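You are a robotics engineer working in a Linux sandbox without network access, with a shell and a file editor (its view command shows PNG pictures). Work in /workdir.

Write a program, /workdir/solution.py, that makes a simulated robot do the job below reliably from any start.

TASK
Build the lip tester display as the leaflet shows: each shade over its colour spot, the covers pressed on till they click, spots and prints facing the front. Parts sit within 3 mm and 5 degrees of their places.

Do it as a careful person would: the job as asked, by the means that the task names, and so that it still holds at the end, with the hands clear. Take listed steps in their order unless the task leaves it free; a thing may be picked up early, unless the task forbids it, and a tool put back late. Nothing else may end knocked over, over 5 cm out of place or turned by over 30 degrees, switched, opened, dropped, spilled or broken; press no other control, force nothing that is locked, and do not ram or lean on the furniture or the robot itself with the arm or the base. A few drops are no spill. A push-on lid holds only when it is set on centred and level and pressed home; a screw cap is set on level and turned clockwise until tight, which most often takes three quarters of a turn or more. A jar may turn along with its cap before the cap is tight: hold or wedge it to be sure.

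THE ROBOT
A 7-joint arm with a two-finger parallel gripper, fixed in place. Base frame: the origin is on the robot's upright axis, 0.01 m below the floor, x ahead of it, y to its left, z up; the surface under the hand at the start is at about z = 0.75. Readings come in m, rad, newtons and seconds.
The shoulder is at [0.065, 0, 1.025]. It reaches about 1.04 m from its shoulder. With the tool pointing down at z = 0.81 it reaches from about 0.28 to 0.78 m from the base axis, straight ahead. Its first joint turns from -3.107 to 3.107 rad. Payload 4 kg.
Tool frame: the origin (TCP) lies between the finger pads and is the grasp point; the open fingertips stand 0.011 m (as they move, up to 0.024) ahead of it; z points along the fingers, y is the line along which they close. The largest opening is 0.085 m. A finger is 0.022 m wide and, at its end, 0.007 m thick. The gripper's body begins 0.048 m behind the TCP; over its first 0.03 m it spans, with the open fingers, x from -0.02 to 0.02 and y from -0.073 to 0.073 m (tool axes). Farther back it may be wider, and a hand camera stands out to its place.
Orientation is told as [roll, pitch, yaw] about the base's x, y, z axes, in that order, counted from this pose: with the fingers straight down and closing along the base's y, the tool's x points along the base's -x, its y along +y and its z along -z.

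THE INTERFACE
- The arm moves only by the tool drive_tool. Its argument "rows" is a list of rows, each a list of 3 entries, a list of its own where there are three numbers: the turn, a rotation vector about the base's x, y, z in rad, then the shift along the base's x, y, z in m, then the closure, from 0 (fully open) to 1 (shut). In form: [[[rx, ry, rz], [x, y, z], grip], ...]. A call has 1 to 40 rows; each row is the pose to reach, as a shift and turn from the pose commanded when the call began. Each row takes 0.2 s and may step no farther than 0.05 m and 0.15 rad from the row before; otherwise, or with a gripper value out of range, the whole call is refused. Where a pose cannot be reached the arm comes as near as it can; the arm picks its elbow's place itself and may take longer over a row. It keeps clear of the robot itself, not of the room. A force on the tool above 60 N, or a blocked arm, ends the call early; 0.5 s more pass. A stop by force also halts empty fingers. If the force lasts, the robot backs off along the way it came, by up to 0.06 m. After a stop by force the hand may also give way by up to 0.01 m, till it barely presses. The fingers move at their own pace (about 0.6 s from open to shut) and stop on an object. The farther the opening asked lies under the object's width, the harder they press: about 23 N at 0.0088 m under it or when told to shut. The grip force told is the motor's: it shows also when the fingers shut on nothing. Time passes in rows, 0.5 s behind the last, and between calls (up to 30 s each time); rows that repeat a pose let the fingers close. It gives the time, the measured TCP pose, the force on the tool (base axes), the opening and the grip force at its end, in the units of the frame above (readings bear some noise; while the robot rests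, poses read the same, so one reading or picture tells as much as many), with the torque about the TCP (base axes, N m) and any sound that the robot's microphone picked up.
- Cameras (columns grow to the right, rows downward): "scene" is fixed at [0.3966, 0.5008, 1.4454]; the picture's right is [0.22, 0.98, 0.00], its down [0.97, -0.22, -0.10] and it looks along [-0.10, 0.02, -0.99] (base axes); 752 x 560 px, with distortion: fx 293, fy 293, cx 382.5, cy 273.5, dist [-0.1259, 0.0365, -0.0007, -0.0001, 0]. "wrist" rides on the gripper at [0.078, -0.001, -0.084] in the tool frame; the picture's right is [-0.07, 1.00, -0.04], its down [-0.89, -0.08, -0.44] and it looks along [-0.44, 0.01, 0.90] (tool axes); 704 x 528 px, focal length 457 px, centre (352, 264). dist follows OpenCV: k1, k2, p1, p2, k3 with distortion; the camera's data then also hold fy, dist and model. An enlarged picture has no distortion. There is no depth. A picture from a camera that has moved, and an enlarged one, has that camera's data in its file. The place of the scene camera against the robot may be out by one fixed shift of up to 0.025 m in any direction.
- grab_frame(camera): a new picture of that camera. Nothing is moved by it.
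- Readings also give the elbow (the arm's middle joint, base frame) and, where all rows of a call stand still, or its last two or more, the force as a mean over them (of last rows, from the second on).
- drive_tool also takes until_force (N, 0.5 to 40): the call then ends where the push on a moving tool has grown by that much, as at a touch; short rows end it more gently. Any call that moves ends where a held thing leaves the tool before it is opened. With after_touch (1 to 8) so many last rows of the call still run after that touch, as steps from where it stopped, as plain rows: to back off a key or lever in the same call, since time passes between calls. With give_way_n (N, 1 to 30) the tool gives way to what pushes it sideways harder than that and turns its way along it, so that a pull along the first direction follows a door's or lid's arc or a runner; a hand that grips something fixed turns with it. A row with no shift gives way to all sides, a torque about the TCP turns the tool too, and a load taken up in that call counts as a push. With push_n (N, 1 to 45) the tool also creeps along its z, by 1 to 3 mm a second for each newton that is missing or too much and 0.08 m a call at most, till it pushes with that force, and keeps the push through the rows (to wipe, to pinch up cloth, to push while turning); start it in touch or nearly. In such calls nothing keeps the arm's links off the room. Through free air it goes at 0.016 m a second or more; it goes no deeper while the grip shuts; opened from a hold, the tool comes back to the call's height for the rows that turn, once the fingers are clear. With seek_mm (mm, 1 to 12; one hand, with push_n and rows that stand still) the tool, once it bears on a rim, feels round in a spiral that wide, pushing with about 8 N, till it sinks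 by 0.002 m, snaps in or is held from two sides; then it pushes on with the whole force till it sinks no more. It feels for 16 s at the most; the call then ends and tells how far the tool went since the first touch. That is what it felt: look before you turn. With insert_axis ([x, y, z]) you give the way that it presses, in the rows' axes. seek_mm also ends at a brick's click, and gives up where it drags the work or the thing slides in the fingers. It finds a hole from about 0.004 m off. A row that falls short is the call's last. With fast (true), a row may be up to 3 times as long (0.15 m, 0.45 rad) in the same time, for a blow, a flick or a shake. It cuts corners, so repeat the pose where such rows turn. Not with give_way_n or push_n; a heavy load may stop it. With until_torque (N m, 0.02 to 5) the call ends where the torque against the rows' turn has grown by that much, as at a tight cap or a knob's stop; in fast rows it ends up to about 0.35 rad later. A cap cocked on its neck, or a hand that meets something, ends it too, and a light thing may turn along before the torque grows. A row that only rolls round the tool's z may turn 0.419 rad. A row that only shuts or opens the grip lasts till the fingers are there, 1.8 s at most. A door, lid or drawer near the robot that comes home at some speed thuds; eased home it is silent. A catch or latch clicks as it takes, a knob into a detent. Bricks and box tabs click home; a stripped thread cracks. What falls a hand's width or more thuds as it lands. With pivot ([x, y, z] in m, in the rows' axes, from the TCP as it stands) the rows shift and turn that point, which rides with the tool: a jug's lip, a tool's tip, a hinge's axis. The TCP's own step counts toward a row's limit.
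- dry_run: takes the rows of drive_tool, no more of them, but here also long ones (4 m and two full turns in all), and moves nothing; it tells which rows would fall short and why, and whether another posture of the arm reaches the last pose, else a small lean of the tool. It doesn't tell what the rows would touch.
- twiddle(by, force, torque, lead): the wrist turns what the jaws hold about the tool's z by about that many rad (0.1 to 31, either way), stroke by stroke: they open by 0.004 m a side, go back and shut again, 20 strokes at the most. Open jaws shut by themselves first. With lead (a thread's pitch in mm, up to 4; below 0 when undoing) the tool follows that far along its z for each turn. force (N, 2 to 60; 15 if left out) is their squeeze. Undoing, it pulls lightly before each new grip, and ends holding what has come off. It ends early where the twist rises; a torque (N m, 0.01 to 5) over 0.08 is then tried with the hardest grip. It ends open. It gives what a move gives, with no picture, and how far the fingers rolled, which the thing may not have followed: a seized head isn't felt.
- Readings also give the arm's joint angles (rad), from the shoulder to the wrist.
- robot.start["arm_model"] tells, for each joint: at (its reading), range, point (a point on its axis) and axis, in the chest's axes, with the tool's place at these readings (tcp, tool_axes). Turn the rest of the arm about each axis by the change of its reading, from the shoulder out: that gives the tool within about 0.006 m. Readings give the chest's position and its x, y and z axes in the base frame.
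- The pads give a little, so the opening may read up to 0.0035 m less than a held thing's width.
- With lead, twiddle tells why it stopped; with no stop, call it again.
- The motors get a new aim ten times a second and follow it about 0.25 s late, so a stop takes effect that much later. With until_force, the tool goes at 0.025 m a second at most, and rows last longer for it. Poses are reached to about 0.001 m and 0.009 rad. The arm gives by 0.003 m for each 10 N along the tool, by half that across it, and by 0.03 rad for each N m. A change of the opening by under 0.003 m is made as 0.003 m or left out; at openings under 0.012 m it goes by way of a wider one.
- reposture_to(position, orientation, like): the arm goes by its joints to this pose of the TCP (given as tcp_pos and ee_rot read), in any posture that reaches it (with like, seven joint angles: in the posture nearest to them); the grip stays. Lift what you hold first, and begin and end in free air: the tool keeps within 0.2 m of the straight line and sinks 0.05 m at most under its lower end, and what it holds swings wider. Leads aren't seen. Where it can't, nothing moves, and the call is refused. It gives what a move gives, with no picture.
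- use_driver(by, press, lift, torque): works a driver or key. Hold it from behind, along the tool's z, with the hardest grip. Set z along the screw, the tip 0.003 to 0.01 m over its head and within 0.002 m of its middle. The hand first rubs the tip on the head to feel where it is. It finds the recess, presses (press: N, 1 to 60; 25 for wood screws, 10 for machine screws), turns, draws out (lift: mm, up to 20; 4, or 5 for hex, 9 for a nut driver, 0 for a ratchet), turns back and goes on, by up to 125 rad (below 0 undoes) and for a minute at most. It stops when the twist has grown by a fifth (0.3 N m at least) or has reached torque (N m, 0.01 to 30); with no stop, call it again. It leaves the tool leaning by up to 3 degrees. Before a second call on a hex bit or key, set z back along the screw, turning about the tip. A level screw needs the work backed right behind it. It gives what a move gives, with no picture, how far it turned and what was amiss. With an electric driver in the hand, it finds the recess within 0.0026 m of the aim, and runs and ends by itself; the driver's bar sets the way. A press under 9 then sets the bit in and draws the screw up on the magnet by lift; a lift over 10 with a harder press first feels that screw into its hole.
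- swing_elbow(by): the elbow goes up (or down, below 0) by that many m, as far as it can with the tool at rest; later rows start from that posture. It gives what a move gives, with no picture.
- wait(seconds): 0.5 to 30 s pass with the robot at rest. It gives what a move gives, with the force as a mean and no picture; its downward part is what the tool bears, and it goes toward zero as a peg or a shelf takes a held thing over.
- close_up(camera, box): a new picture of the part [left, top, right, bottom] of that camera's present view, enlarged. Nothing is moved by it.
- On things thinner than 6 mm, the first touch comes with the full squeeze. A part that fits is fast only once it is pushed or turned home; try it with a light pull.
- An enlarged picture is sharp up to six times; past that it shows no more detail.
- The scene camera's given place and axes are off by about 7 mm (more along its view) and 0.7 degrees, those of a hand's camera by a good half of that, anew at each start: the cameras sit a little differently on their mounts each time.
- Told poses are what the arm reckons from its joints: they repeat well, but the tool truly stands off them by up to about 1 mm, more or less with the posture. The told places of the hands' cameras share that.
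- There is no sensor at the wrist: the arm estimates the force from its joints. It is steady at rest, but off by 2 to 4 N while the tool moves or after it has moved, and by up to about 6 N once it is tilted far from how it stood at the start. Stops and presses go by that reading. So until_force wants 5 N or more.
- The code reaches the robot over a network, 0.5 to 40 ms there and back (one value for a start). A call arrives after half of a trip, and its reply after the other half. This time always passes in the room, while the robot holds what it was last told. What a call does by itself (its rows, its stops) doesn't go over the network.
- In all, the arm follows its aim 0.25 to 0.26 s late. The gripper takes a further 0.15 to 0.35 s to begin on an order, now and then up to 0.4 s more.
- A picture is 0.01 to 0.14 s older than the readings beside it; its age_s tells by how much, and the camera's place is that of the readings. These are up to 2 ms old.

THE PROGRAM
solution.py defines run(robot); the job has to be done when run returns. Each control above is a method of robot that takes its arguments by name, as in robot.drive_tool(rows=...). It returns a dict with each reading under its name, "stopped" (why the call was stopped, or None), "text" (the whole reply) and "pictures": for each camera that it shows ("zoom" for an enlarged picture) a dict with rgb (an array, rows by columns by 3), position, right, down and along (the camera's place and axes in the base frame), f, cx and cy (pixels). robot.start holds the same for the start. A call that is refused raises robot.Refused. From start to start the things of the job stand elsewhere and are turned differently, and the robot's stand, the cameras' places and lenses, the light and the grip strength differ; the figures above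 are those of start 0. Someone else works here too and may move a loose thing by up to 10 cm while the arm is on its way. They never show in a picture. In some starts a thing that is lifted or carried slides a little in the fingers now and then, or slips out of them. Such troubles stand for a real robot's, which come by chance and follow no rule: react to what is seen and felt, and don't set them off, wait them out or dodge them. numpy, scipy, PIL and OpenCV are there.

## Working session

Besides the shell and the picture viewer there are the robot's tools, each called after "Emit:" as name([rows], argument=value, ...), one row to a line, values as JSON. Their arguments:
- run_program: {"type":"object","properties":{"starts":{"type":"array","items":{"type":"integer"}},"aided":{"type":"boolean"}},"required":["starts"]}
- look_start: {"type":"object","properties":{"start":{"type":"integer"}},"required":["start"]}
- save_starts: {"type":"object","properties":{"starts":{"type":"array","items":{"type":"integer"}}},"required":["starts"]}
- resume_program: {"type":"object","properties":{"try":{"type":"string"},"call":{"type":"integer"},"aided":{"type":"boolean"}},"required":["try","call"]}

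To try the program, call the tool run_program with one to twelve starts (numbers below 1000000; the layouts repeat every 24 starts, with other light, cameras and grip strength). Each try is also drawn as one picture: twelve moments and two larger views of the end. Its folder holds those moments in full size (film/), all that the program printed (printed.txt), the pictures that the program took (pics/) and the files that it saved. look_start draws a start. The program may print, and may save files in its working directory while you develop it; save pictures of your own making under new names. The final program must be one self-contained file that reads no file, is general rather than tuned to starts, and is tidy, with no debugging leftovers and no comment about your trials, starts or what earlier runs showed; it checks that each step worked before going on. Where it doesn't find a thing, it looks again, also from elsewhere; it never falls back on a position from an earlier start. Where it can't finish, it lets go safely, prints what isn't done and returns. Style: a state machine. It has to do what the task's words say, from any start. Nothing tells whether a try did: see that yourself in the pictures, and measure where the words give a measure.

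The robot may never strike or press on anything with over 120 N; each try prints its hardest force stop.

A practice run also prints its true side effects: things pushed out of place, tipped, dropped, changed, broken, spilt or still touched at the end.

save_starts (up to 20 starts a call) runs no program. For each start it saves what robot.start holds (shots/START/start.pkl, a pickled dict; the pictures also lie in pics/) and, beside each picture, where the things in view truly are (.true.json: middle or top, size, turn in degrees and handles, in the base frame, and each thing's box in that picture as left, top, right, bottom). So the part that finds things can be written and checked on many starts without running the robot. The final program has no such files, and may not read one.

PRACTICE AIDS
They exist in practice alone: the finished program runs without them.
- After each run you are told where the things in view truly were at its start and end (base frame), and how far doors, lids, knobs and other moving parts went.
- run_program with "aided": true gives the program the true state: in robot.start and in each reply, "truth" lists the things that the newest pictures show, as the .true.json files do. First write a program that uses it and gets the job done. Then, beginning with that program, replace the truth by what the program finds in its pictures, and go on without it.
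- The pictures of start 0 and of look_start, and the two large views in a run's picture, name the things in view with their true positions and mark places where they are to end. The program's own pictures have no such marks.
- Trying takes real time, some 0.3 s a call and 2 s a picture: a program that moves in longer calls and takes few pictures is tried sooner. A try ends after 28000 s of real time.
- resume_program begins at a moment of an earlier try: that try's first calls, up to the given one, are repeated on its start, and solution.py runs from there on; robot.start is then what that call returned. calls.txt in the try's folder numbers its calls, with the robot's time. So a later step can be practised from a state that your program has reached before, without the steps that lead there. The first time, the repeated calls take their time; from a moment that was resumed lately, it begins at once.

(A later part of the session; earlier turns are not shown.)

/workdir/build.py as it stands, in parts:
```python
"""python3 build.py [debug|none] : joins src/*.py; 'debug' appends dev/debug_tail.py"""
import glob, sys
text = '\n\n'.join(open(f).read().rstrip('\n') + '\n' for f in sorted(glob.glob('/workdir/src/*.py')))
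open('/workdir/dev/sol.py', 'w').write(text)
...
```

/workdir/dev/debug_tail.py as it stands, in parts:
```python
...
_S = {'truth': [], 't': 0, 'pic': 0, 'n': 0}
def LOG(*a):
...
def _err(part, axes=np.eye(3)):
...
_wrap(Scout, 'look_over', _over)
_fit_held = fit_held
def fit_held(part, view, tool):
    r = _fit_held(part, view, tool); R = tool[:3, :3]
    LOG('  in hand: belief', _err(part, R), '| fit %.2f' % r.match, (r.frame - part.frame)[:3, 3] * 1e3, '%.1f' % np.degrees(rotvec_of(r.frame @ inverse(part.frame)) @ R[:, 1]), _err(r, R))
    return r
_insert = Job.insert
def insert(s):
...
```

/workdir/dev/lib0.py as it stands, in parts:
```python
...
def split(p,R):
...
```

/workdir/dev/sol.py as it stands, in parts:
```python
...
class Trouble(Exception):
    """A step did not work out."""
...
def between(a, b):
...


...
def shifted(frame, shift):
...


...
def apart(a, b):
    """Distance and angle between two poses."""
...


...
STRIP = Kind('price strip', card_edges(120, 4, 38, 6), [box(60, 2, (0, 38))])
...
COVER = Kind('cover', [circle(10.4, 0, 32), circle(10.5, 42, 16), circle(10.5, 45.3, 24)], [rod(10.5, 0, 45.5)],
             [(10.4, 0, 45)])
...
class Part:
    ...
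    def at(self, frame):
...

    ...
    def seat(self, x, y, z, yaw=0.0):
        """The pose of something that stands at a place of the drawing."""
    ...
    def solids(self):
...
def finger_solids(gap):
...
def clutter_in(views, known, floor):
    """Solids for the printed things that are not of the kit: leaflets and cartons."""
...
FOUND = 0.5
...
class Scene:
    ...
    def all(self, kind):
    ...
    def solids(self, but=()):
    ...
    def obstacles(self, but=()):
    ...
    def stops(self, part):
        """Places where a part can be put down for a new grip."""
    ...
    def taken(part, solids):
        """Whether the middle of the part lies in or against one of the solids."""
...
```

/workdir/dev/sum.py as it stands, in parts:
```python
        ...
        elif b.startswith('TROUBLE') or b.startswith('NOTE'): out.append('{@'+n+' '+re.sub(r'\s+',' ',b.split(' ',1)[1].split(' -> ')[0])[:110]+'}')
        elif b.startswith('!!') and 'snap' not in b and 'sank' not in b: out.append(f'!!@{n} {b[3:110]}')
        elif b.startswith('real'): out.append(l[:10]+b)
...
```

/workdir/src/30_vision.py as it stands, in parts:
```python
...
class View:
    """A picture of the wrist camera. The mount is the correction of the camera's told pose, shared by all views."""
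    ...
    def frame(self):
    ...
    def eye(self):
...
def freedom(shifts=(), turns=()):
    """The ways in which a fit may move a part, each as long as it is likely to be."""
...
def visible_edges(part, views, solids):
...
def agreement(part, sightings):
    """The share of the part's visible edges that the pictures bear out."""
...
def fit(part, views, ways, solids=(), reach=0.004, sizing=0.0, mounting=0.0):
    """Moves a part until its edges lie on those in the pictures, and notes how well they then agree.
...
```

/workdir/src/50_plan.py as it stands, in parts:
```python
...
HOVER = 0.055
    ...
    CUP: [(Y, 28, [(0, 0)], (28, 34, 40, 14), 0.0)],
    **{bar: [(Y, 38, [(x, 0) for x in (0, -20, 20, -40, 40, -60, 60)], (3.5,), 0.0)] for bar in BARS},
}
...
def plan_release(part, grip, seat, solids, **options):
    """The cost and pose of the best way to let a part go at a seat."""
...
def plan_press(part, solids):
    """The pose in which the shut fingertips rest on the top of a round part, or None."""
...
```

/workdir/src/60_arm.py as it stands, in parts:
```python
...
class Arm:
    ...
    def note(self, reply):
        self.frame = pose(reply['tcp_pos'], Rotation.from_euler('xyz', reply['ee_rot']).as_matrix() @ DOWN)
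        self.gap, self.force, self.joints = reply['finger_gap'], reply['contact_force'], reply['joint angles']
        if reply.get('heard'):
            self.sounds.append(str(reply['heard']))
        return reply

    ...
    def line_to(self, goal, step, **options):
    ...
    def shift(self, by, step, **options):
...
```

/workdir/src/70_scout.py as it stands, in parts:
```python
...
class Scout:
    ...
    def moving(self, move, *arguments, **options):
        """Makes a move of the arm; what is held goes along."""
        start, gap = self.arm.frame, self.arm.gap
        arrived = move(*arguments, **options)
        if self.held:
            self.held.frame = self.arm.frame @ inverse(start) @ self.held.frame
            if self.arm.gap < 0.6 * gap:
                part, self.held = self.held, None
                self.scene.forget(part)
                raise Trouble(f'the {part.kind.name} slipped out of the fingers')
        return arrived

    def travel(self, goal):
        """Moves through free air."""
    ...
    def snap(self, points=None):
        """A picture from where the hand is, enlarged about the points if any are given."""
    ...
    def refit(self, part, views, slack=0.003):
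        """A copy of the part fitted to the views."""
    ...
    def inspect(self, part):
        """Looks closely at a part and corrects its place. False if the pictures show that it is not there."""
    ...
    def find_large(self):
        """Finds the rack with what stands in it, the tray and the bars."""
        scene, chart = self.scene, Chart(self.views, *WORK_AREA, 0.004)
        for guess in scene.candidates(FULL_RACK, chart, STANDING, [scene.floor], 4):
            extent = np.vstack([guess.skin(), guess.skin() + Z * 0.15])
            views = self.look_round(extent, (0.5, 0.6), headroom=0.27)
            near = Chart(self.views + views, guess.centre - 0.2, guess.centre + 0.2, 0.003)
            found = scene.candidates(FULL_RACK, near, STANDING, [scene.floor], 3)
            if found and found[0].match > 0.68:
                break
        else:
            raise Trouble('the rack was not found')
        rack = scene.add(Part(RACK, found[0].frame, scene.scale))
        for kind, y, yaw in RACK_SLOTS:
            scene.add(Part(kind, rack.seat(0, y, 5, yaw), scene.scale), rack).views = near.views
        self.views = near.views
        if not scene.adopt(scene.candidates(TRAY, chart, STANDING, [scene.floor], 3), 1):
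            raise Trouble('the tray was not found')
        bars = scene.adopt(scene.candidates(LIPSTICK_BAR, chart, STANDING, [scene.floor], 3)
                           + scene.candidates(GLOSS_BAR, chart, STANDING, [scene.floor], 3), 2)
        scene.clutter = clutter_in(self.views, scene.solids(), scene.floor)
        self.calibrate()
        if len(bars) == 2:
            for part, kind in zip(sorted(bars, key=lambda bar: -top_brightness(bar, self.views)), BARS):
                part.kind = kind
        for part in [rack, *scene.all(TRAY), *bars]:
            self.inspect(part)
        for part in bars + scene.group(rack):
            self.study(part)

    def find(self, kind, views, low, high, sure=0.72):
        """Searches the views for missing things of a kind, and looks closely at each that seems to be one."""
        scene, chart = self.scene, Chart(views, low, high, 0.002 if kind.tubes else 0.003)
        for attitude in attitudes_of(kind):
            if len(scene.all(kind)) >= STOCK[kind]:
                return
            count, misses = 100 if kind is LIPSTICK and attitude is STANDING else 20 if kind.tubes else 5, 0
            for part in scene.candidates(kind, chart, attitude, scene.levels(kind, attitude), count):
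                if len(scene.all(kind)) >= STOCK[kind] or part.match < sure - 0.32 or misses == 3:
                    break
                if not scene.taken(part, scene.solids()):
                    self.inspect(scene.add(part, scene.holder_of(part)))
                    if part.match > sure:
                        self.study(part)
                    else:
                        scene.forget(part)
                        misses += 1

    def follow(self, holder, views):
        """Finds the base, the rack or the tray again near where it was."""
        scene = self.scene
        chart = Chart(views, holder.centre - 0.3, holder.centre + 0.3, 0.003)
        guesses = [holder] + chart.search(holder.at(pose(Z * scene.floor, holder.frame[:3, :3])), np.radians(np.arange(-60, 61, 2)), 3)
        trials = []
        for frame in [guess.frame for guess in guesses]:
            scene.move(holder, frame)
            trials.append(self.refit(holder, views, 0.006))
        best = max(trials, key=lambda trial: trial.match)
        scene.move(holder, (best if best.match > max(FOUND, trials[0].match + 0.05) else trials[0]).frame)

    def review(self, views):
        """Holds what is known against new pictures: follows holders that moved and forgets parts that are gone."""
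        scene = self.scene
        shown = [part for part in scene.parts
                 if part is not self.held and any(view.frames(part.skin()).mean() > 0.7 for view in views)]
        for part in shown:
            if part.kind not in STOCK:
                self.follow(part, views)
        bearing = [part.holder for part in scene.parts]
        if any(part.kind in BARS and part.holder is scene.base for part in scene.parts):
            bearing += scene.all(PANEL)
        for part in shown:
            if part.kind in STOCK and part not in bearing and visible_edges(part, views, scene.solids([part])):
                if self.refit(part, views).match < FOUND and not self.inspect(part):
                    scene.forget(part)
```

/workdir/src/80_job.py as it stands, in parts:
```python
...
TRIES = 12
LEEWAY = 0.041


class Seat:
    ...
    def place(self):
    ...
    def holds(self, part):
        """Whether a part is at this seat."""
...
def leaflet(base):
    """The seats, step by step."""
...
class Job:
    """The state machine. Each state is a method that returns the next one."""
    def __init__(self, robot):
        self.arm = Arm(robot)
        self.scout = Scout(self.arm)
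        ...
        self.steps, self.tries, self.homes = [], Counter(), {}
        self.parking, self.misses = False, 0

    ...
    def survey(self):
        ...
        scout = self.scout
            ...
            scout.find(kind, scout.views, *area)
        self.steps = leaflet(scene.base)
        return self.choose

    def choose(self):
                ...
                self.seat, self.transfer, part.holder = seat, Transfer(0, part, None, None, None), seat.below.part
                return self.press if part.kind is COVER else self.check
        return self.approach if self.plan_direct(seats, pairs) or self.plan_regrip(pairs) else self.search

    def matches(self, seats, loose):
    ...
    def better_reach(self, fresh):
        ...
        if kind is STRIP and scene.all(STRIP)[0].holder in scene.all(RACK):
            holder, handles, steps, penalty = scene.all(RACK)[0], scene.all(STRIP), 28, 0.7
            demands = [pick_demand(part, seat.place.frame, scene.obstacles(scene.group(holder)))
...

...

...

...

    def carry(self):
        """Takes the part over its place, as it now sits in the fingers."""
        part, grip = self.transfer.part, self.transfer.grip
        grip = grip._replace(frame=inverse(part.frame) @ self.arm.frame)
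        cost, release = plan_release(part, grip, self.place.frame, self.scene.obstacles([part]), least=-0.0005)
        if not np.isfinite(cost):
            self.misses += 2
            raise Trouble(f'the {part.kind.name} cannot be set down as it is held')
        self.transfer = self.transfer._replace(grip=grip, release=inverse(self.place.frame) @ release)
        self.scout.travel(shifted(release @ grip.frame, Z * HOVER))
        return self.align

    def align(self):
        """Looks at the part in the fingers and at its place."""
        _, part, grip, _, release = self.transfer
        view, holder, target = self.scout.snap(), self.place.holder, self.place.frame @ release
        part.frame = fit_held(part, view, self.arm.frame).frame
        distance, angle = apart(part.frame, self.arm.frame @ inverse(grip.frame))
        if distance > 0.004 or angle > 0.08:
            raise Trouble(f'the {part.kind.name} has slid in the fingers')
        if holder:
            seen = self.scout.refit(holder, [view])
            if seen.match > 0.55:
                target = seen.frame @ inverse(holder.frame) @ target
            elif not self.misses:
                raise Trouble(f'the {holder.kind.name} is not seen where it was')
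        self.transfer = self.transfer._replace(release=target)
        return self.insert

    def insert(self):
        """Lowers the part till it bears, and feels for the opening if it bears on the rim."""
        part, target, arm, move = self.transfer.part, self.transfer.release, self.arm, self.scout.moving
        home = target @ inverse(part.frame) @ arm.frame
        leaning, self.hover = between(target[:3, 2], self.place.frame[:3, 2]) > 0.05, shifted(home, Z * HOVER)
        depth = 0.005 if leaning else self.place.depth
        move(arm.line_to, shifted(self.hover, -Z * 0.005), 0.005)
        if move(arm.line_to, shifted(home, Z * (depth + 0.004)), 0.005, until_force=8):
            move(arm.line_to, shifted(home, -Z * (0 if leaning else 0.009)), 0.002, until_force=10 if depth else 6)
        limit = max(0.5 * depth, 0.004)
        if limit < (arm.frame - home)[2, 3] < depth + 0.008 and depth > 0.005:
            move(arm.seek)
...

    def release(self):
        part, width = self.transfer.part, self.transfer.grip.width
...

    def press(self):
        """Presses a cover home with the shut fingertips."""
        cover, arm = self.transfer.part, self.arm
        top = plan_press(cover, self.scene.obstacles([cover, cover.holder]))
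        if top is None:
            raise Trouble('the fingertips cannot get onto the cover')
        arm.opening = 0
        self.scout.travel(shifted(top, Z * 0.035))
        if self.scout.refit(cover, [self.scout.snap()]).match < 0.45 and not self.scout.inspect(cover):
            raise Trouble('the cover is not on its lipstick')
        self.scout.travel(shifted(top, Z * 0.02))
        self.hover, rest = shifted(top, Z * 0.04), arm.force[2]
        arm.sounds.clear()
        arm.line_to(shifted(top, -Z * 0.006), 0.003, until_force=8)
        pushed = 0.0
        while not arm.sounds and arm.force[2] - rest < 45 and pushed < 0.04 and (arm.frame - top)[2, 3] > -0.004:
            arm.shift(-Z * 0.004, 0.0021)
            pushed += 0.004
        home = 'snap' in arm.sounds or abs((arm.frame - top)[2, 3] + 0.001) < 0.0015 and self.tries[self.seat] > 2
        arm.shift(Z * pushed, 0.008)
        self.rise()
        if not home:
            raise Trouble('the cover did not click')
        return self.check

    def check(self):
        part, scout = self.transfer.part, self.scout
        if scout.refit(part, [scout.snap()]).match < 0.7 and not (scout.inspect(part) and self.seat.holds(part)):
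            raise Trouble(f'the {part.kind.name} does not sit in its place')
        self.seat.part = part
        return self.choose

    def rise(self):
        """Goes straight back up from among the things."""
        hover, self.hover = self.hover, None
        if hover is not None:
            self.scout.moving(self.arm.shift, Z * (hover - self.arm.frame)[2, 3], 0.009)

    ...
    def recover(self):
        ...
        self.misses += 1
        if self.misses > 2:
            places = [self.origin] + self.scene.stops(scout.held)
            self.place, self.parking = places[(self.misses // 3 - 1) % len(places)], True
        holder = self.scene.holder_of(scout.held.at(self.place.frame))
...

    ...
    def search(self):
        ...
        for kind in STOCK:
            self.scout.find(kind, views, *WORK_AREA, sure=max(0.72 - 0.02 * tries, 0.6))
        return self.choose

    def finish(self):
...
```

View /tmp/p.png

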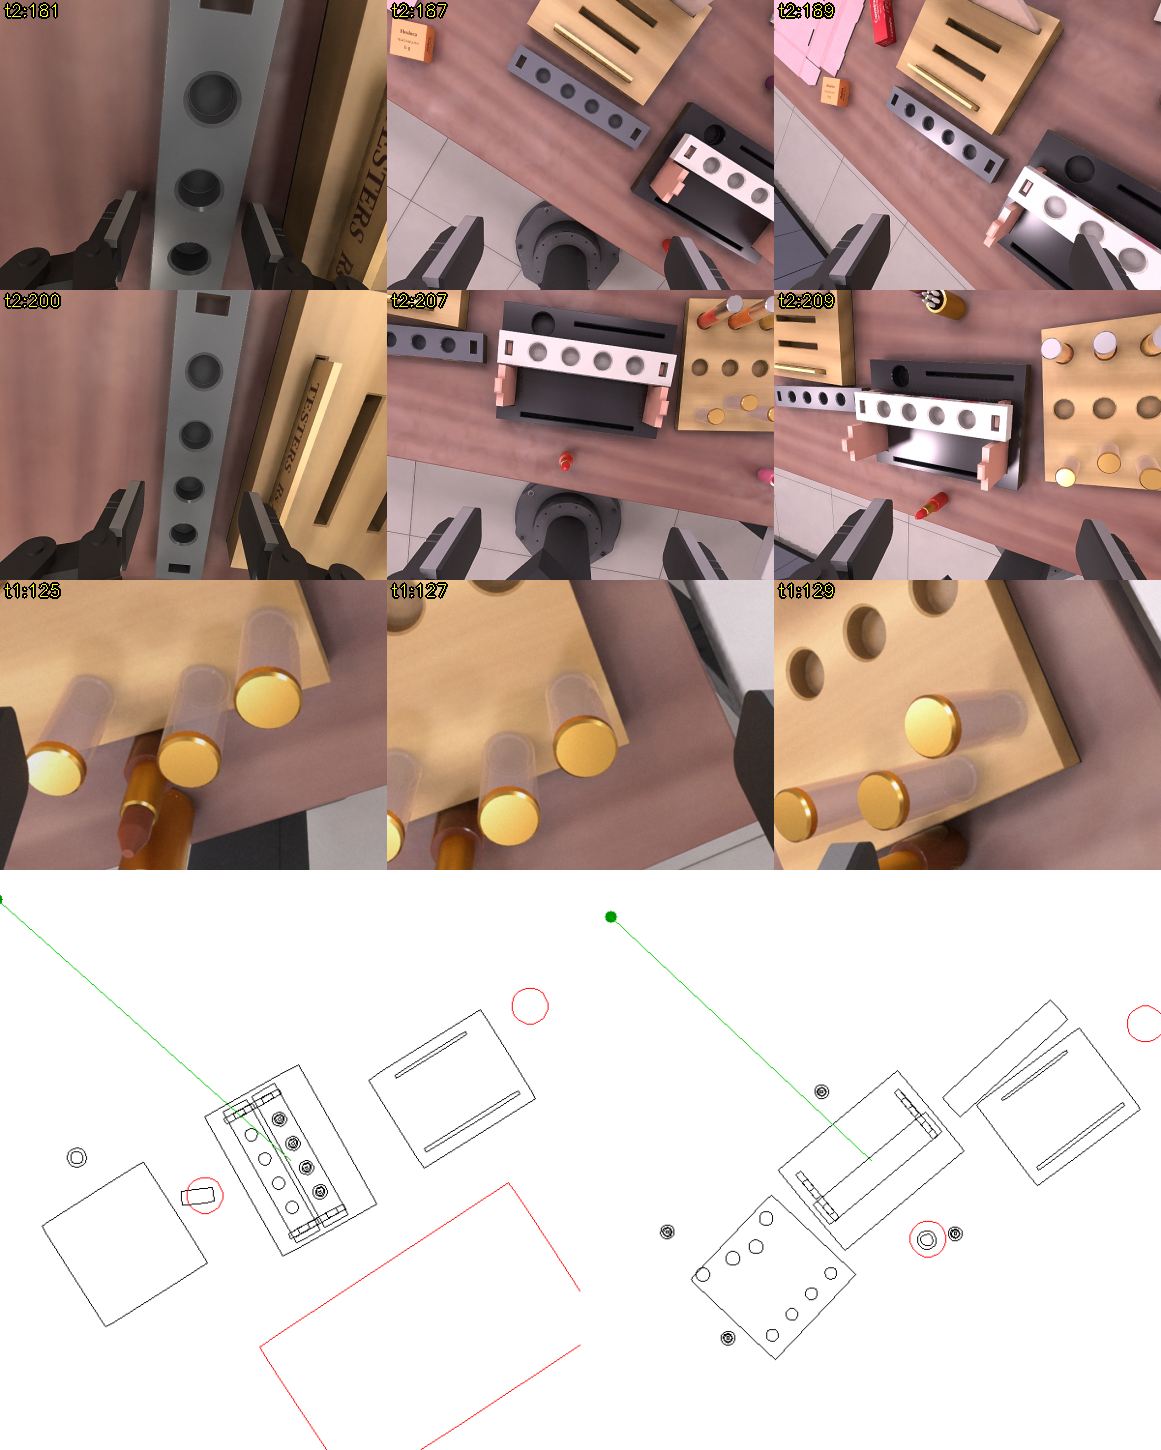

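```bash
cd /workdir && cp -r src /tmp/src_020 && python3 - <<'EOF'
import re
def sub(f,a,b,n=1):
    s=open(f).read(); assert s.count(a)>=1,(f,a); open(f,'w').write(s.replace(a,b,n))
def cut(f,a,b,new):
    s=open(f).read(); i=s.index(a); j=s.index(b,i); open(f,'w').write(s[:i]+new+s[j:])
V='src/30_vision.py'; J='src/80_job.py'; S='src/70_scout.py'; A='src/60_arm.py'; P='src/50_plan.py'; D='dev/debug_tail.py'
cut(V,'def fit_held(','BLUISH','''def firmness(tube, view):
    """How well the view bears out that a held tube's ends are still where they were when it was taken."""
    trial = fit(tube.at(tube.frame), [view], freedom(np.eye(3) * 0.0005), reach=0.0015)
    return agreement(trial, [(view, points[ring], directions[ring])
                             for _, points, directions in visible_edges(trial, [view], ())
                             for ring in [directions[:, 2] == 0] if ring.any()])


''')
sub(A,"        if reply.get('heard'):","        self.dropped = 'left the tool' in (reply.get('stopped') or '')\n        if reply.get('heard'):")
sub(S,"if self.arm.gap < 0.6 * gap:","if self.arm.dropped or self.arm.gap < 0.6 * gap:")
sub(S,"        scene.clutter = clutter_in(self.views, scene.solids(), scene.floor)\n","        self.map_clutter(self.views)\n")
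sub(S,"    def find(self, kind, views",'''    def map_clutter(self, views):
        """Notes the things that are not of the kit. A leaflet that was seen once is kept in mind."""
        scene = self.scene
        found = clutter_in(views, scene.solids(), scene.floor)
        boards = [solid for solid in scene.clutter if not solid.round] or [solid for solid in found if not solid.round]
        scene.clutter = boards + [solid for solid in found if solid.round]

    def find(self, kind, views''')
cut(S,"        best = max(trials, key=lambda trial: trial.match)\n        scene.move(holder","    def review",'''        best = max(trials, key=lambda trial: trial.match)
        moved = best.match > max(FOUND, trials[0].match + 0.05) and apart(best.frame, trials[0].frame)[0] > 0.007
        scene.move(holder, (best if moved else trials[0]).frame)

''')
sub(J,"        self.steps = leaflet(scene.base)\n","        scout.map_clutter(scout.views)\n        self.steps = leaflet(scene.base)\n")
sub(J,"sure=max(0.72 - 0.02 * tries, 0.6))\n","sure=max(0.72 - 0.02 * tries, 0.6))\n        self.scout.map_clutter(views)\n")
sub(J,"scene.all(STRIP), 28, 0.7","scene.all(STRIP), 28, 2.5")
cut(J,"    def carry(self):","    def release(self):",'''    def carry(self):
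        """Takes the part over its place."""
        part, grip = self.transfer.part, self.transfer.grip
        cost, release = plan_release(part, grip, self.place.frame, self.scene.obstacles([part]), least=-0.0005)
        if not np.isfinite(cost):
            self.misses += 1
            raise Trouble(f'the {part.kind.name} cannot be set down as it is held')
        self.transfer = self.transfer._replace(release=inverse(self.place.frame) @ release)
        self.scout.travel(shifted(release @ grip.frame, Z * HOVER))
        return self.align

    def align(self):
        """Looks at the place once more, and at a tube that was turned up, which a slide would have put askew."""
        part, holder, view = self.transfer.part, self.place.holder, self.scout.snap()
        target = self.place.frame @ self.transfer.release
        if part.kind.tubes and self.origin.frame[2, 2] < 0.9 and not self.parking and firmness(part, view) < 0.4:
            self.misses += 1
            raise Trouble(f'the {part.kind.name} has slid in the fingers')
        if holder:
            seen = self.scout.refit(holder, [view])
            if seen.match > 0.55:
                target = seen.frame @ inverse(holder.frame) @ target
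            elif not self.misses:
                raise Trouble(f'the {holder.kind.name} is not seen where it was')
        self.transfer = self.transfer._replace(release=target)
        return self.insert

    def insert(self):
        """Lowers the part till it bears. If that is early, it is on the rim or has sagged: it feels for the opening."""
        part, target, arm, move = self.transfer.part, self.transfer.release, self.arm, self.scout.moving
        home = target @ inverse(part.frame) @ arm.frame
        leaning, self.hover = between(target[:3, 2], self.place.frame[:3, 2]) > 0.05, shifted(home, Z * HOVER)
        depth = 0.005 if leaning else self.place.depth
        arm.sounds.clear()
        move(arm.line_to, shifted(self.hover, -Z * 0.005), 0.005)
        if move(arm.line_to, shifted(home, Z * (depth + 0.004)), 0.005, until_force=8):
            move(arm.line_to, shifted(home, -Z * (0 if leaning else 0.009)), 0.002, until_force=10 if depth else 6)
        if depth and 0.003 < (arm.frame - home)[2, 3] < depth + SAG:
            move(arm.seek)
        self.shortfall = (arm.frame - home)[2, 3]
        if self.shortfall > (max(depth - 0.004, SAG) if depth else 2 * SAG):
            raise Trouble(f'the {part.kind.name} does not go into its place')
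        return self.release

''')
sub(J,"LEEWAY = 0.041\n","LEEWAY = 0.041\nSAG = 0.009\n")
sub(J,"self.parking, self.misses = False, 0","self.parking, self.misses, self.shortfall = False, 0, 0.0")
sub(J,"self.press if part.kind is COVER else self.check\n\n    def press","self.press if part.kind is COVER else self.check\n\n    def press")
cut(J,"    def press(self):","    def rise(self):",'''    def press(self):
        """Presses a cover home with the shut fingertips, unless it has clicked already."""
        cover, arm = self.transfer.part, self.arm
        if 'snap' in arm.sounds:
            return self.check
        top = plan_press(cover, self.scene.obstacles([cover, cover.holder]))
        if top is None:
            raise Trouble('the fingertips cannot get onto the cover')
        arm.opening = 0
        self.scout.travel(shifted(top, Z * 0.035))
        if self.scout.refit(cover, [self.scout.snap()]).match < 0.45 and not self.scout.inspect(cover):
            raise Trouble('the cover is not on its lipstick')
        self.scout.travel(shifted(top, Z * 0.02))
        self.hover, rest = shifted(top, Z * 0.04), arm.force[2]
        arm.line_to(shifted(top, -Z * 0.006), 0.003, until_force=8)
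        pushed = 0.0
        while 'snap' not in arm.sounds and arm.force[2] - rest < 45 and pushed < 0.04 and (arm.frame - top)[2, 3] > -0.004:
            arm.shift(-Z * 0.004, 0.0021)
            pushed += 0.004
        home = 'snap' in arm.sounds or abs((arm.frame - top)[2, 3] + 0.001) < 0.0015 and self.tries[self.seat] > 2
        arm.shift(Z * pushed, 0.008)
        self.rise()
        if not home:
            raise Trouble('the cover did not click')
        return self.check

    def check(self):
        """Looks whether the part sits in its place, from more sides if there is any doubt."""
        part, scout = self.transfer.part, self.scout
        plain = self.shortfall < 0.003 and scout.refit(part, [scout.snap()]).match > 0.7
        if not plain and not (scout.inspect(part) and self.seat.holds(part)):
            raise Trouble(f'the {part.kind.name} does not sit in its place')
        self.seat.part = part
        self.arm.sounds.clear()
        return self.choose

''')
sub(J,'''        if self.misses > 2:
            places = [self.origin] + self.scene.stops(scout.held)
            self.place, self.parking = places[(self.misses // 3 - 1) % len(places)], True''','''        if self.misses > 1:
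            places = [self.origin] + self.scene.stops(scout.held)
            self.place, self.parking = places[(self.misses // 2 - 1) % len(places)], True''')
sub(P,"(0, -20, 20, -40, 40, -60, 60)], (3.5,), 0.0)]","(0, -20, 20, -40, 40, -60, 60)], (2.5,), 0.0)]")
cut(D,"_fit_held = fit_held","_insert = Job.insert",'''_align = Job.align
def align(s):
    try: return _align(s)
    finally:
        part = s.transfer.part; view = View(_S['picture'], s.scout.mount, [x.moved(s.arm.frame) for x in finger_solids(s.arm.gap)])
        LOG('  in hand: belief', _err(part), 'firm %.2f' % firmness(part, view) if part.kind.tubes else '', 'lying' * int(s.origin.frame[2, 2] < .9))
Job.align = align
''')
EOF
cat > dev/ed.py <<'EOF'
def sub(f,a,b,n=1):
    s=open(f).read(); assert s.count(a)>=1,(f,a); open(f,'w').write(s.replace(a,b,n))
def cut(f,a,b,new):
    s=open(f).read(); i=s.index(a); j=s.index(b,i) if b else len(s); open(f,'w').write(s[:i]+new+s[j:])
H,K,V,C,P,A,S,J=['/workdir/src/'+n+'.py' for n in '10_head 20_kit 30_vision 40_scene 50_plan 60_arm 70_scout 80_job'.split()]
D='/workdir/dev/debug_tail.py'
EOF
sed -i "s/and 'sank' not in b/and 'sank' not in b and 'swing_elbow' not in b/" dev/sum.py
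python3 build.py debug && cd dev && export OMP_NUM_THREADS=1 && (python3 t23.py 0 1 2 3 4 5 6 7 8 10 11 > /tmp/o1 & python3 t23.py 12 13 14 15 16 17 18 19 20 21 22 23 > /tmp/o2; wait; cat /tmp/o1 /tmp/o2)
```

```text
0 [rack 4 t17->39,5°] strip 1.7/0 t19
1 [rack 21 t11->79,0°] [rack 13 t11->159,0°] [rack 5 t11->209,0°] [rack 21 t0->130,0°] [rack 13 t5->50,0°] [rack 5 t5->0,0°] t30
2 [rack 4 t17->39,5°] t24
3 cover 1.6/64 cover 1.8/75 t21
4 panel 2.3/16 cover 2.4/75 [rack 4 t17->39,5°]  card 1.7/32 t18
5 [rack 21 t17->79,0°] [rack 13 t11->159,0°] [rack 16 t5->80,0°] [rack 8 t5->1,0°] t25
6 cover 2.2/75 [rack 19 t17->79,11°] [rack 12 t17->159,16°] [rack 3 t17->189,20°] [rack 19 t11->109,15°] [rack 11 t6->29,4°] t30
7 cover* 2.4/110 [rack 4 t17->39,5°]  card 1.8/16 t31
8 cover* 1.1/110 cover 1.6/75 [rack 4 t17->39,5°]  card 1.8/24 t31
10 [rack 4 t17->39,5°] t16
11 t17
12 panel 1.6/32 [rack 18 t11->80,0°] [rack 10 t11->159,0°] [rack 16 t5->80,0°] [rack 8 t5->1,0°] t25
13 [rack 4 t17->39,2°] t18
14 t17
15 cover* 0.5/90 t22
16 cover 1.7/75 cover 2.4/75 [rack 4 t17->40,0°] t23
17 [rack 4 t5->39,0°] t21
18 t17
19 panel* 1.0/32 [base 4 t17->39,5°] d cup 1.8/5 [rack 27 t17->79,0°] [rack 19 t17->160,0°] [rack 10 t17->238,0°] [rack 24 t11->159,0°] [rack 16 t11->79,0°] [rack 8 t11->1,0°] t34
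20 t15
21 panel* 2.2/32 [rack 4 t17->39,5°]  card 2.0/32 t16
22 cover 2.0/48 t17
23 t14
```

Emit:
run_program(starts=[0,1,2,3,4,5,6,7,8,10], aided=true)

```text
start 0: the program ran to its end; ended at 943 s after 484 calls; force stops 0; side effects: none; picture: runs/021_start0/film.png
truly, at the start (base frame, m): display base middle [0.51, 0.435, 0.762], turned 121.0 degrees; stepped side panel middle [0.404, 0.658, 0.801], turned -145.0 degrees; stepped side panel middle [0.37, 0.635, 0.801], turned -145.0 degrees; lipstick bar middle [0.259, 0.577, 0.759], turned 128.0 degrees; gloss bar middle [0.135, 0.545, 0.759], turned 124.0 degrees; header card middle [0.435, 0.681, 0.86], turned 125.0 degrees; price strip middle [0.338, 0.613, 0.775], turned -55.0 degrees; matt lipstick middle [0.822, 0.253, 0.785], turned 54.0 degrees; matt lipstick middle [0.704, 0.302, 0.785], turned -123.0 degrees; matt lipstick middle [0.61, 0.481, 0.785], turned -76.0 degrees; matt lipstick middle [0.656, 0.404, 0.785], turned -149.0 degrees; sealed lip gloss middle [0.608, 0.248, 0.798], turned -54.0 degrees; sealed lip gloss middle [0.639, 0.217, 0.798], turned -14.0 degrees; sealed lip gloss middle [0.671, 0.186, 0.798], turned -74.0 degrees; sealed lip gloss middle [0.577, 0.279, 0.798], turned -83.0 degrees; wand cup middle [0.414, 0.336, 0.783], turned 60.0 degrees
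truly, at the end (base frame, m): display base middle [0.51, 0.435, 0.762], turned 121.0 degrees; stepped side panel middle [0.552, 0.345, 0.804], turned 121.0 degrees; stepped side panel middle [0.451, 0.516, 0.804], turned 121.0 degrees; lipstick bar middle [0.524, 0.444, 0.805], turned 121.0 degrees; gloss bar middle [0.482, 0.42, 0.847], turned 121.0 degrees; header card middle [0.451, 0.401, 0.863], turned 121.0 degrees; price strip middle [0.586, 0.432, 0.778], turned 121.0 degrees; matt lipstick middle [0.556, 0.391, 0.836], turned 73.0 degrees; matt lipstick middle [0.534, 0.427, 0.836], turned -85.0 degrees; matt lipstick middle [0.514, 0.463, 0.836], turned 49.0 degrees; matt lipstick middle [0.492, 0.499, 0.836], turned -150.0 degrees; sealed lip gloss middle [0.514, 0.366, 0.886], turned -10.0 degrees; sealed lip gloss middle [0.492, 0.401, 0.886], turned 47.0 degrees; sealed lip gloss middle [0.47, 0.437, 0.886], turned 170.0 degrees; sealed lip gloss middle [0.449, 0.473, 0.886], turned -53.0 degrees; wand cup middle [0.526, 0.521, 0.791], turned 7.0 degrees
carry: the lip gloss slipped out of the fingers
The display is built.

start 1: the program ran to its end; ended at 1166 s after 579 calls; force stops 0; side effects: none; picture: runs/021_start1/film.png
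truly, at the start (base frame, m): display base middle [0.465, 0.456, 0.756], turned -151.0 degrees; stepped side panel middle [0.37, 0.717, 0.796], turned -148.0 degrees; stepped side panel middle [0.335, 0.695, 0.796], turned -148.0 degrees; lipstick bar middle [0.233, 0.605, 0.753], turned 138.0 degrees; gloss bar middle [0.196, 0.526, 0.753], turned 127.0 degrees; header card middle [0.404, 0.738, 0.856], turned 122.0 degrees; price strip middle [0.301, 0.674, 0.769], turned -58.0 degrees; matt lipstick middle [0.398, 0.261, 0.779], turned 104.0 degrees; matt lipstick middle [0.718, 0.3, 0.779], turned 4.0 degrees; matt lipstick middle [0.507, 0.134, 0.779], turned -166.0 degrees; matt lipstick middle [0.643, 0.388, 0.779], turned 64.0 degrees; sealed lip gloss middle [0.66, 0.213, 0.793], turned -116.0 degrees; sealed lip gloss middle [0.636, 0.251, 0.793], turned 167.0 degrees; sealed lip gloss middle [0.684, 0.175, 0.793], turned 35.0 degrees; sealed lip gloss middle [0.611, 0.289, 0.793], turned 109.0 degrees; wand cup middle [0.46, 0.125, 0.777], turned -81.0 degrees
truly, at the end (base frame, m): display base middle [0.465, 0.456, 0.756], turned -151.0 degrees; stepped side panel middle [0.381, 0.398, 0.799], turned -151.0 degrees; stepped side panel middle [0.56, 0.497, 0.799], turned -151.0 degrees; lipstick bar middle [0.458, 0.471, 0.8], turned -151.0 degrees; gloss bar middle [0.482, 0.427, 0.844], turned -151.0 degrees; header card middle [0.501, 0.392, 0.86], turned -151.0 degrees; price strip middle [0.47, 0.535, 0.772], turned -151.0 degrees; matt lipstick middle [0.515, 0.503, 0.832], turned 175.0 degrees; matt lipstick middle [0.477, 0.482, 0.832], turned -57.0 degrees; matt lipstick middle [0.44, 0.461, 0.832], turned 148.0 degrees; matt lipstick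 middle [0.401, 0.44, 0.832], turned -3.0 degrees; sealed lip gloss middle [0.539, 0.459, 0.883], turned -102.0 degrees; sealed lip gloss middle [0.502, 0.438, 0.883], turned -179.0 degrees; sealed lip gloss middle [0.463, 0.417, 0.883], turned 66.0 degrees; sealed lip gloss middle [0.426, 0.396, 0.883], turned 125.0 degrees; wand cup middle [0.377, 0.475, 0.786], turned 20.0 degrees
approach: the price strip is not where it was
The display is built.

start 2: the program ran to its end; ended at 1090 s after 543 calls; force stops 0; side effects: none; picture: runs/021_start2/film.png
truly, at the start (base frame, m): display base middle [0.438, 0.402, 0.745], turned 130.0 degrees; stepped side panel middle [0.37, 0.704, 0.784], turned -143.0 degrees; stepped side panel middle [0.337, 0.679, 0.784], turned -143.0 degrees; lipstick bar middle [0.18, 0.574, 0.742], turned -55.0 degrees; gloss bar middle [0.26, 0.602, 0.742], turned -58.0 degrees; header card middle [0.402, 0.728, 0.843], turned 127.0 degrees; price strip middle [0.306, 0.656, 0.758], turned -53.0 degrees; matt lipstick middle [0.331, 0.325, 0.768], turned -28.0 degrees; matt lipstick middle [0.549, 0.086, 0.768], turned -179.0 degrees; matt lipstick middle [0.713, 0.18, 0.768], turned 35.0 degrees; matt lipstick middle [0.552, 0.532, 0.768], turned -44.0 degrees; sealed lip gloss middle [0.644, 0.309, 0.781], turned -78.0 degrees; sealed lip gloss middle [0.708, 0.248, 0.781], turned -167.0 degrees; sealed lip gloss middle [0.612, 0.339, 0.781], turned -42.0 degrees; sealed lip gloss middle [0.676, 0.278, 0.781], turned 93.0 degrees; wand cup middle [0.561, 0.488, 0.766], turned -77.0 degrees
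truly, at the end (base frame, m): display base middle [0.438, 0.402, 0.745], turned 130.0 degrees; stepped side panel middle [0.494, 0.319, 0.787], turned 130.0 degrees; stepped side panel middle [0.366, 0.473, 0.787], turned 130.0 degrees; lipstick bar middle [0.45, 0.413, 0.788], turned 130.0 degrees; gloss bar middle [0.413, 0.382, 0.83], turned 130.0 degrees; header card middle [0.381, 0.364, 0.855], turned 130.0 degrees; price strip middle [0.514, 0.411, 0.761], turned 130.0 degrees; matt lipstick middle [0.491, 0.365, 0.819], turned -76.0 degrees; matt lipstick middle [0.464, 0.398, 0.819], turned -180.0 degrees; matt lipstick middle [0.437, 0.43, 0.819], turned -61.0 degrees; matt lipstick middle [0.41, 0.462, 0.819], turned -89.0 degrees; sealed lip gloss middle [0.453, 0.333, 0.869], turned -21.0 degrees; sealed lip gloss middle [0.427, 0.366, 0.869], turned -97.0 degrees; sealed lip gloss middle [0.4, 0.398, 0.869], turned 25.0 degrees; sealed lip gloss middle [0.372, 0.43, 0.869], turned 133.0 degrees; wand cup middle [0.44, 0.49, 0.774], turned 157.0 degrees
survey: the display base was not found
pick: the lipstick bar slipped out of the fingers
align: the display base is not seen where it was
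The display is built.

start 3: the program ran to its end; ended at 1780 s after 870 calls; force stops 1, the hardest at 64 N; side effects: none; picture: runs/021_start3/film.png
truly, at the start (base frame, m): display base middle [0.609, 0.066, 0.744], turned 108.0 degrees; stepped side panel middle [0.625, 0.303, 0.779], turned -179.0 degrees; stepped side panel middle [0.588, 0.303, 0.779], turned -179.0 degrees; lipstick bar middle [0.471, 0.357, 0.741], turned 87.0 degrees; gloss bar middle [0.329, 0.362, 0.741], turned -97.0 degrees; header card middle [0.66, 0.304, 0.833], turned 91.0 degrees; price strip middle [0.552, 0.302, 0.755], turned -89.0 degrees; matt lipstick middle [0.353, -0.12, 0.765], turned -126.0 degrees; matt lipstick middle [0.392, 0.106, 0.765], turned -20.0 degrees; matt lipstick middle [0.383, -0.186, 0.765], turned 44.0 degrees; matt lipstick middle [0.442, 0.132, 0.765], turned -178.0 degrees; sealed lip gloss middle [0.554, -0.25, 0.776], turned -146.0 degrees; sealed lip gloss middle [0.576, -0.173, 0.776], turned -94.0 degrees; sealed lip gloss middle [0.565, -0.211, 0.776], turned 155.0 degrees; sealed lip gloss middle [0.588, -0.134, 0.776], turned -168.0 degrees; wand cup middle [0.667, -0.2, 0.763], turned -91.0 degrees
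truly, at the end (base frame, m): display base middle [0.608, 0.065, 0.744], turned 109.0 degrees; stepped side panel middle [0.571, 0.148, 0.782], turned 108.0 degrees; stepped side panel middle [0.629, -0.023, 0.782], turned 109.0 degrees; lipstick bar middle [0.622, 0.07, 0.783], turned 109.0 degrees; gloss bar middle [0.581, 0.057, 0.821], turned 109.0 degrees; header card middle [0.484, -0.076, 0.749], turned -155.0 degrees; price strip middle [0.724, 0.062, 0.735], turned 95.0 degrees; matt lipstick middle [0.641, 0.016, 0.811], turned -105.0 degrees; matt lipstick middle [0.629, 0.052, 0.811], turned 7.0 degrees; matt lipstick middle [0.617, 0.088, 0.811], turned 120.0 degrees; matt lipstick middle [0.604, 0.124, 0.811], turned -173.0 degrees; sealed lip gloss middle [0.605, 0.004, 0.857], turned -82.0 degrees; sealed lip gloss middle [0.593, 0.04, 0.857], turned -61.0 degrees; sealed lip gloss middle [0.575, 0.074, 0.856], turned 142.0 degrees; sealed lip gloss middle [0.562, 0.111, 0.856], turned -173.0 degrees; wand cup middle [0.639, 0.138, 0.77], turned -61.0 degrees
approach: the cover is not where it was
check: the header card does not sit in its place
choose: no grip brings a header card to its place
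choose: no grip brings a header card to its place
choose: no grip brings a header card to its place
Not done: 3 x lip gloss, 1 x price strip, 1 x header card

start 4: the program ran to its end; ended at 1258 s after 642 calls; force stops 0; side effects: none; picture: runs/021_start4/film.png
truly, at the start (base frame, m): display base middle [0.307, 0.462, 0.758], turned 52.0 degrees; stepped side panel middle [0.222, 0.733, 0.794], turned 56.0 degrees; stepped side panel middle [0.201, 0.702, 0.794], turned -124.0 degrees; lipstick bar middle [0.087, 0.53, 0.755], turned 140.0 degrees; gloss bar middle [0.118, 0.613, 0.755], turned -56.0 degrees; header card middle [0.242, 0.763, 0.848], turned 146.0 degrees; price strip middle [0.181, 0.672, 0.77], turned -34.0 degrees; matt lipstick middle [0.516, 0.139, 0.779], turned 1.0 degrees; matt lipstick middle [0.396, 0.614, 0.779], turned -134.0 degrees; matt lipstick middle [0.471, 0.546, 0.779], turned -112.0 degrees; matt lipstick middle [0.345, 0.215, 0.779], turned 34.0 degrees; sealed lip gloss middle [0.469, 0.373, 0.791], turned 36.0 degrees; sealed lip gloss middle [0.429, 0.382, 0.791], turned 160.0 degrees; sealed lip gloss middle [0.509, 0.364, 0.791], turned 52.0 degrees; sealed lip gloss middle [0.548, 0.354, 0.791], turned -56.0 degrees; wand cup middle [0.689, 0.392, 0.777], turned -139.0 degrees
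truly, at the end (base frame, m): display base middle [0.307, 0.462, 0.758], turned 52.0 degrees; stepped side panel middle [0.243, 0.395, 0.797], turned 52.0 degrees; stepped side panel middle [0.357, 0.541, 0.797], turned 52.0 degrees; lipstick bar middle [0.319, 0.453, 0.798], turned 52.0 degrees; gloss bar middle [0.283, 0.481, 0.837], turned 52.0 degrees; header card middle [0.253, 0.504, 0.851], turned 52.0 degrees; price strip middle [0.329, 0.394, 0.773], turned 52.0 degrees; matt lipstick middle [0.284, 0.407, 0.827], turned 99.0 degrees; matt lipstick middle [0.307, 0.439, 0.827], turned -81.0 degrees; matt lipstick middle [0.331, 0.47, 0.827], turned -50.0 degrees; matt lipstick middle [0.355, 0.5, 0.827], turned 132.0 degrees; sealed lip gloss middle [0.248, 0.436, 0.873], turned 58.0 degrees; sealed lip gloss middle [0.271, 0.466, 0.873], turned -162.0 degrees; sealed lip gloss middle [0.296, 0.497, 0.873], turned 89.0 degrees; sealed lip gloss middle [0.319, 0.527, 0.873], turned -18.0 degrees; wand cup middle [0.387, 0.477, 0.785], turned -27.0 degrees
align: the cover has slid in the fingers
approach: the price strip is not where it was
The display is built.

start 5: the program did not end by itself; ended at 193 s after 131 calls; force stops 0; side effects: none; picture: runs/021_start5/film.png
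truly, at the start (base frame, m): display base middle [0.334, 0.566, 0.749], turned -134.0 degrees; stepped side panel middle [0.217, 0.789, 0.785], turned -133.0 degrees; stepped side panel middle [0.191, 0.762, 0.785], turned -133.0 degrees; lipstick bar middle [0.129, 0.651, 0.746], turned 158.0 degrees; gloss bar middle [0.043, 0.583, 0.746], turned 155.0 degrees; header card middle [0.242, 0.815, 0.839], turned 137.0 degrees; price strip middle [0.167, 0.736, 0.761], turned -43.0 degrees; matt lipstick middle [0.437, 0.336, 0.77], turned 112.0 degrees; matt lipstick middle [0.381, 0.31, 0.77], turned 148.0 degrees; matt lipstick middle [0.399, 0.258, 0.77], turned 136.0 degrees; matt lipstick middle [0.569, 0.541, 0.77], turned -102.0 degrees; sealed lip gloss middle [0.584, 0.436, 0.782], turned 44.0 degrees; sealed lip gloss middle [0.53, 0.497, 0.782], turned 69.0 degrees; sealed lip gloss middle [0.557, 0.467, 0.782], turned 87.0 degrees; sealed lip gloss middle [0.503, 0.527, 0.782], turned -42.0 degrees; wand cup middle [0.271, 0.369, 0.768], turned 28.0 degrees
truly, at the end (base frame, m): display base middle [0.334, 0.566, 0.749], turned -134.0 degrees; stepped side panel middle [0.217, 0.789, 0.785], turned -133.0 degrees; stepped side panel middle [0.191, 0.762, 0.785], turned -133.0 degrees; lipstick bar middle [0.129, 0.651, 0.746], turned 158.0 degrees; gloss bar middle [0.043, 0.583, 0.746], turned 155.0 degrees; header card middle [0.242, 0.815, 0.839], turned 137.0 degrees; price strip middle [0.167, 0.736, 0.761], turned -43.0 degrees; matt lipstick middle [0.437, 0.336, 0.77], turned 112.0 degrees; matt lipstick middle [0.381, 0.31, 0.77], turned 148.0 degrees; matt lipstick middle [0.399, 0.258, 0.77], turned 136.0 degrees; matt lipstick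 middle [0.569, 0.541, 0.77], turned -102.0 degrees; sealed lip gloss middle [0.584, 0.436, 0.782], turned 44.0 degrees; sealed lip gloss middle [0.53, 0.497, 0.782], turned 69.0 degrees; sealed lip gloss middle [0.557, 0.467, 0.782], turned 87.0 degrees; sealed lip gloss middle [0.503, 0.527, 0.782], turned -42.0 degrees; wand cup middle [0.271, 0.369, 0.768], turned 28.0 degrees

start 6: the program ran to its end; ended at 992 s after 523 calls; force stops 0; side effects: none; picture: runs/021_start6/film.png
truly, at the start (base frame, m): display base middle [0.496, 0.337, 0.761], turned -179.0 degrees; stepped side panel middle [0.613, 0.604, 0.799], turned -144.0 degrees; stepped side panel middle [0.581, 0.58, 0.799], turned 36.0 degrees; lipstick bar middle [0.337, 0.609, 0.758], turned 98.0 degrees; gloss bar middle [0.445, 0.578, 0.758], turned -63.0 degrees; header card middle [0.643, 0.626, 0.855], turned 126.0 degrees; price strip middle [0.551, 0.558, 0.774], turned -54.0 degrees; matt lipstick middle [0.474, 0.142, 0.783], turned 170.0 degrees; matt lipstick middle [0.7, 0.267, 0.783], turned 147.0 degrees; matt lipstick middle [0.712, 0.216, 0.783], turned -178.0 degrees; matt lipstick middle [0.523, -0.012, 0.783], turned -7.0 degrees; sealed lip gloss middle [0.715, 0.088, 0.796], turned -1.0 degrees; sealed lip gloss middle [0.726, 0.047, 0.796], turned -142.0 degrees; sealed lip gloss middle [0.704, 0.129, 0.796], turned -135.0 degrees; sealed lip gloss middle [0.737, 0.006, 0.796], turned 30.0 degrees; wand cup middle [0.567, 0.195, 0.781], turned -4.0 degrees
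truly, at the end (base frame, m): display base middle [0.496, 0.337, 0.761], turned -179.0 degrees; stepped side panel middle [0.592, 0.329, 0.802], turned -179.0 degrees; stepped side panel middle [0.401, 0.327, 0.802], turned -179.0 degrees; lipstick bar middle [0.496, 0.353, 0.803], turned -179.0 degrees; gloss bar middle [0.497, 0.307, 0.843], turned -179.0 degrees; header card middle [0.643, 0.626, 0.855], turned 126.0 degrees; price strip middle [0.551, 0.558, 0.774], turned -54.0 degrees; matt lipstick middle [0.557, 0.354, 0.833], turned -135.0 degrees; matt lipstick middle [0.517, 0.354, 0.833], turned 100.0 degrees; matt lipstick middle [0.476, 0.353, 0.833], turned 107.0 degrees; matt lipstick middle [0.435, 0.353, 0.833], turned 113.0 degrees; sealed lip gloss middle [0.558, 0.308, 0.88], turned 60.0 degrees; sealed lip gloss middle [0.518, 0.307, 0.88], turned -81.0 degrees; sealed lip gloss middle [0.477, 0.306, 0.88], turned -122.0 degrees; sealed lip gloss middle [0.437, 0.306, 0.88], turned 76.0 degrees; wand cup middle [0.567, 0.195, 0.781], turned -4.0 degrees
pick: the cover is not between the fingers
pick: the cover is not between the fingers
pick: the cover is not between the fingers
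pick: the cover is not between the fingers
pick: the cover is not between the fingers
pick: the cover is not between the fingers
Not done: 1 x cover, 1 x wand cup, 1 x price strip, 1 x header card

start 7: the program ran to its end; ended at 1098 s after 565 calls; force stops 0; side effects: none; picture: runs/021_start7/film.png
truly, at the start (base frame, m): display base middle [0.415, 0.444, 0.751], turned -50.0 degrees; stepped side panel middle [0.31, 0.686, 0.791], turned -152.0 degrees; stepped side panel middle [0.274, 0.666, 0.791], turned -152.0 degrees; lipstick bar middle [0.164, 0.442, 0.748], turned -63.0 degrees; gloss bar middle [0.186, 0.586, 0.748], turned 133.0 degrees; header card middle [0.345, 0.705, 0.851], turned 118.0 degrees; price strip middle [0.239, 0.648, 0.764], turned -62.0 degrees; matt lipstick middle [0.537, 0.477, 0.774], turned 72.0 degrees; matt lipstick middle [0.406, 0.248, 0.774], turned -23.0 degrees; matt lipstick middle [0.407, 0.096, 0.774], turned 14.0 degrees; matt lipstick middle [0.323, 0.294, 0.774], turned 52.0 degrees; sealed lip gloss middle [0.555, 0.3, 0.788], turned -132.0 degrees; sealed lip gloss middle [0.583, 0.265, 0.788], turned 99.0 degrees; sealed lip gloss middle [0.639, 0.194, 0.788], turned -58.0 degrees; sealed lip gloss middle [0.611, 0.229, 0.788], turned -76.0 degrees; wand cup middle [0.674, 0.245, 0.772], turned 97.0 degrees
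truly, at the end (base frame, m): display base middle [0.415, 0.444, 0.751], turned -50.0 degrees; stepped side panel middle [0.489, 0.374, 0.794], turned -50.0 degrees; stepped side panel middle [0.357, 0.529, 0.794], turned -50.0 degrees; lipstick bar middle [0.403, 0.435, 0.795], turned -50.0 degrees; gloss bar middle [0.441, 0.466, 0.838], turned -50.0 degrees; header card middle [0.345, 0.705, 0.851], turned 118.0 degrees; price strip middle [0.239, 0.648, 0.764], turned -62.0 degrees; matt lipstick middle [0.362, 0.485, 0.827], turned 87.0 degrees; matt lipstick middle [0.39, 0.452, 0.827], turned 4.0 degrees; matt lipstick middle [0.418, 0.419, 0.827], turned 142.0 degrees; matt lipstick middle [0.445, 0.387, 0.827], turned 108.0 degrees; sealed lip gloss middle [0.399, 0.515, 0.878], turned -113.0 degrees; sealed lip gloss middle [0.427, 0.483, 0.878], turned 154.0 degrees; sealed lip gloss middle [0.455, 0.451, 0.878], turned 15.0 degrees; sealed lip gloss middle [0.483, 0.418, 0.878], turned -8.0 degrees; wand cup middle [0.674, 0.245, 0.772], turned 97.0 degrees
choose: no grip brings a cover to its place
choose: no grip brings a cover to its place
choose: no grip brings a cover to its place
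choose: no grip brings a cover to its place
Not done: 1 x cover, 1 x wand cup, 1 x price strip, 1 x header card

start 8: the simulator could not run this start; take another

start 10: the simulator could not run this start; take another
```

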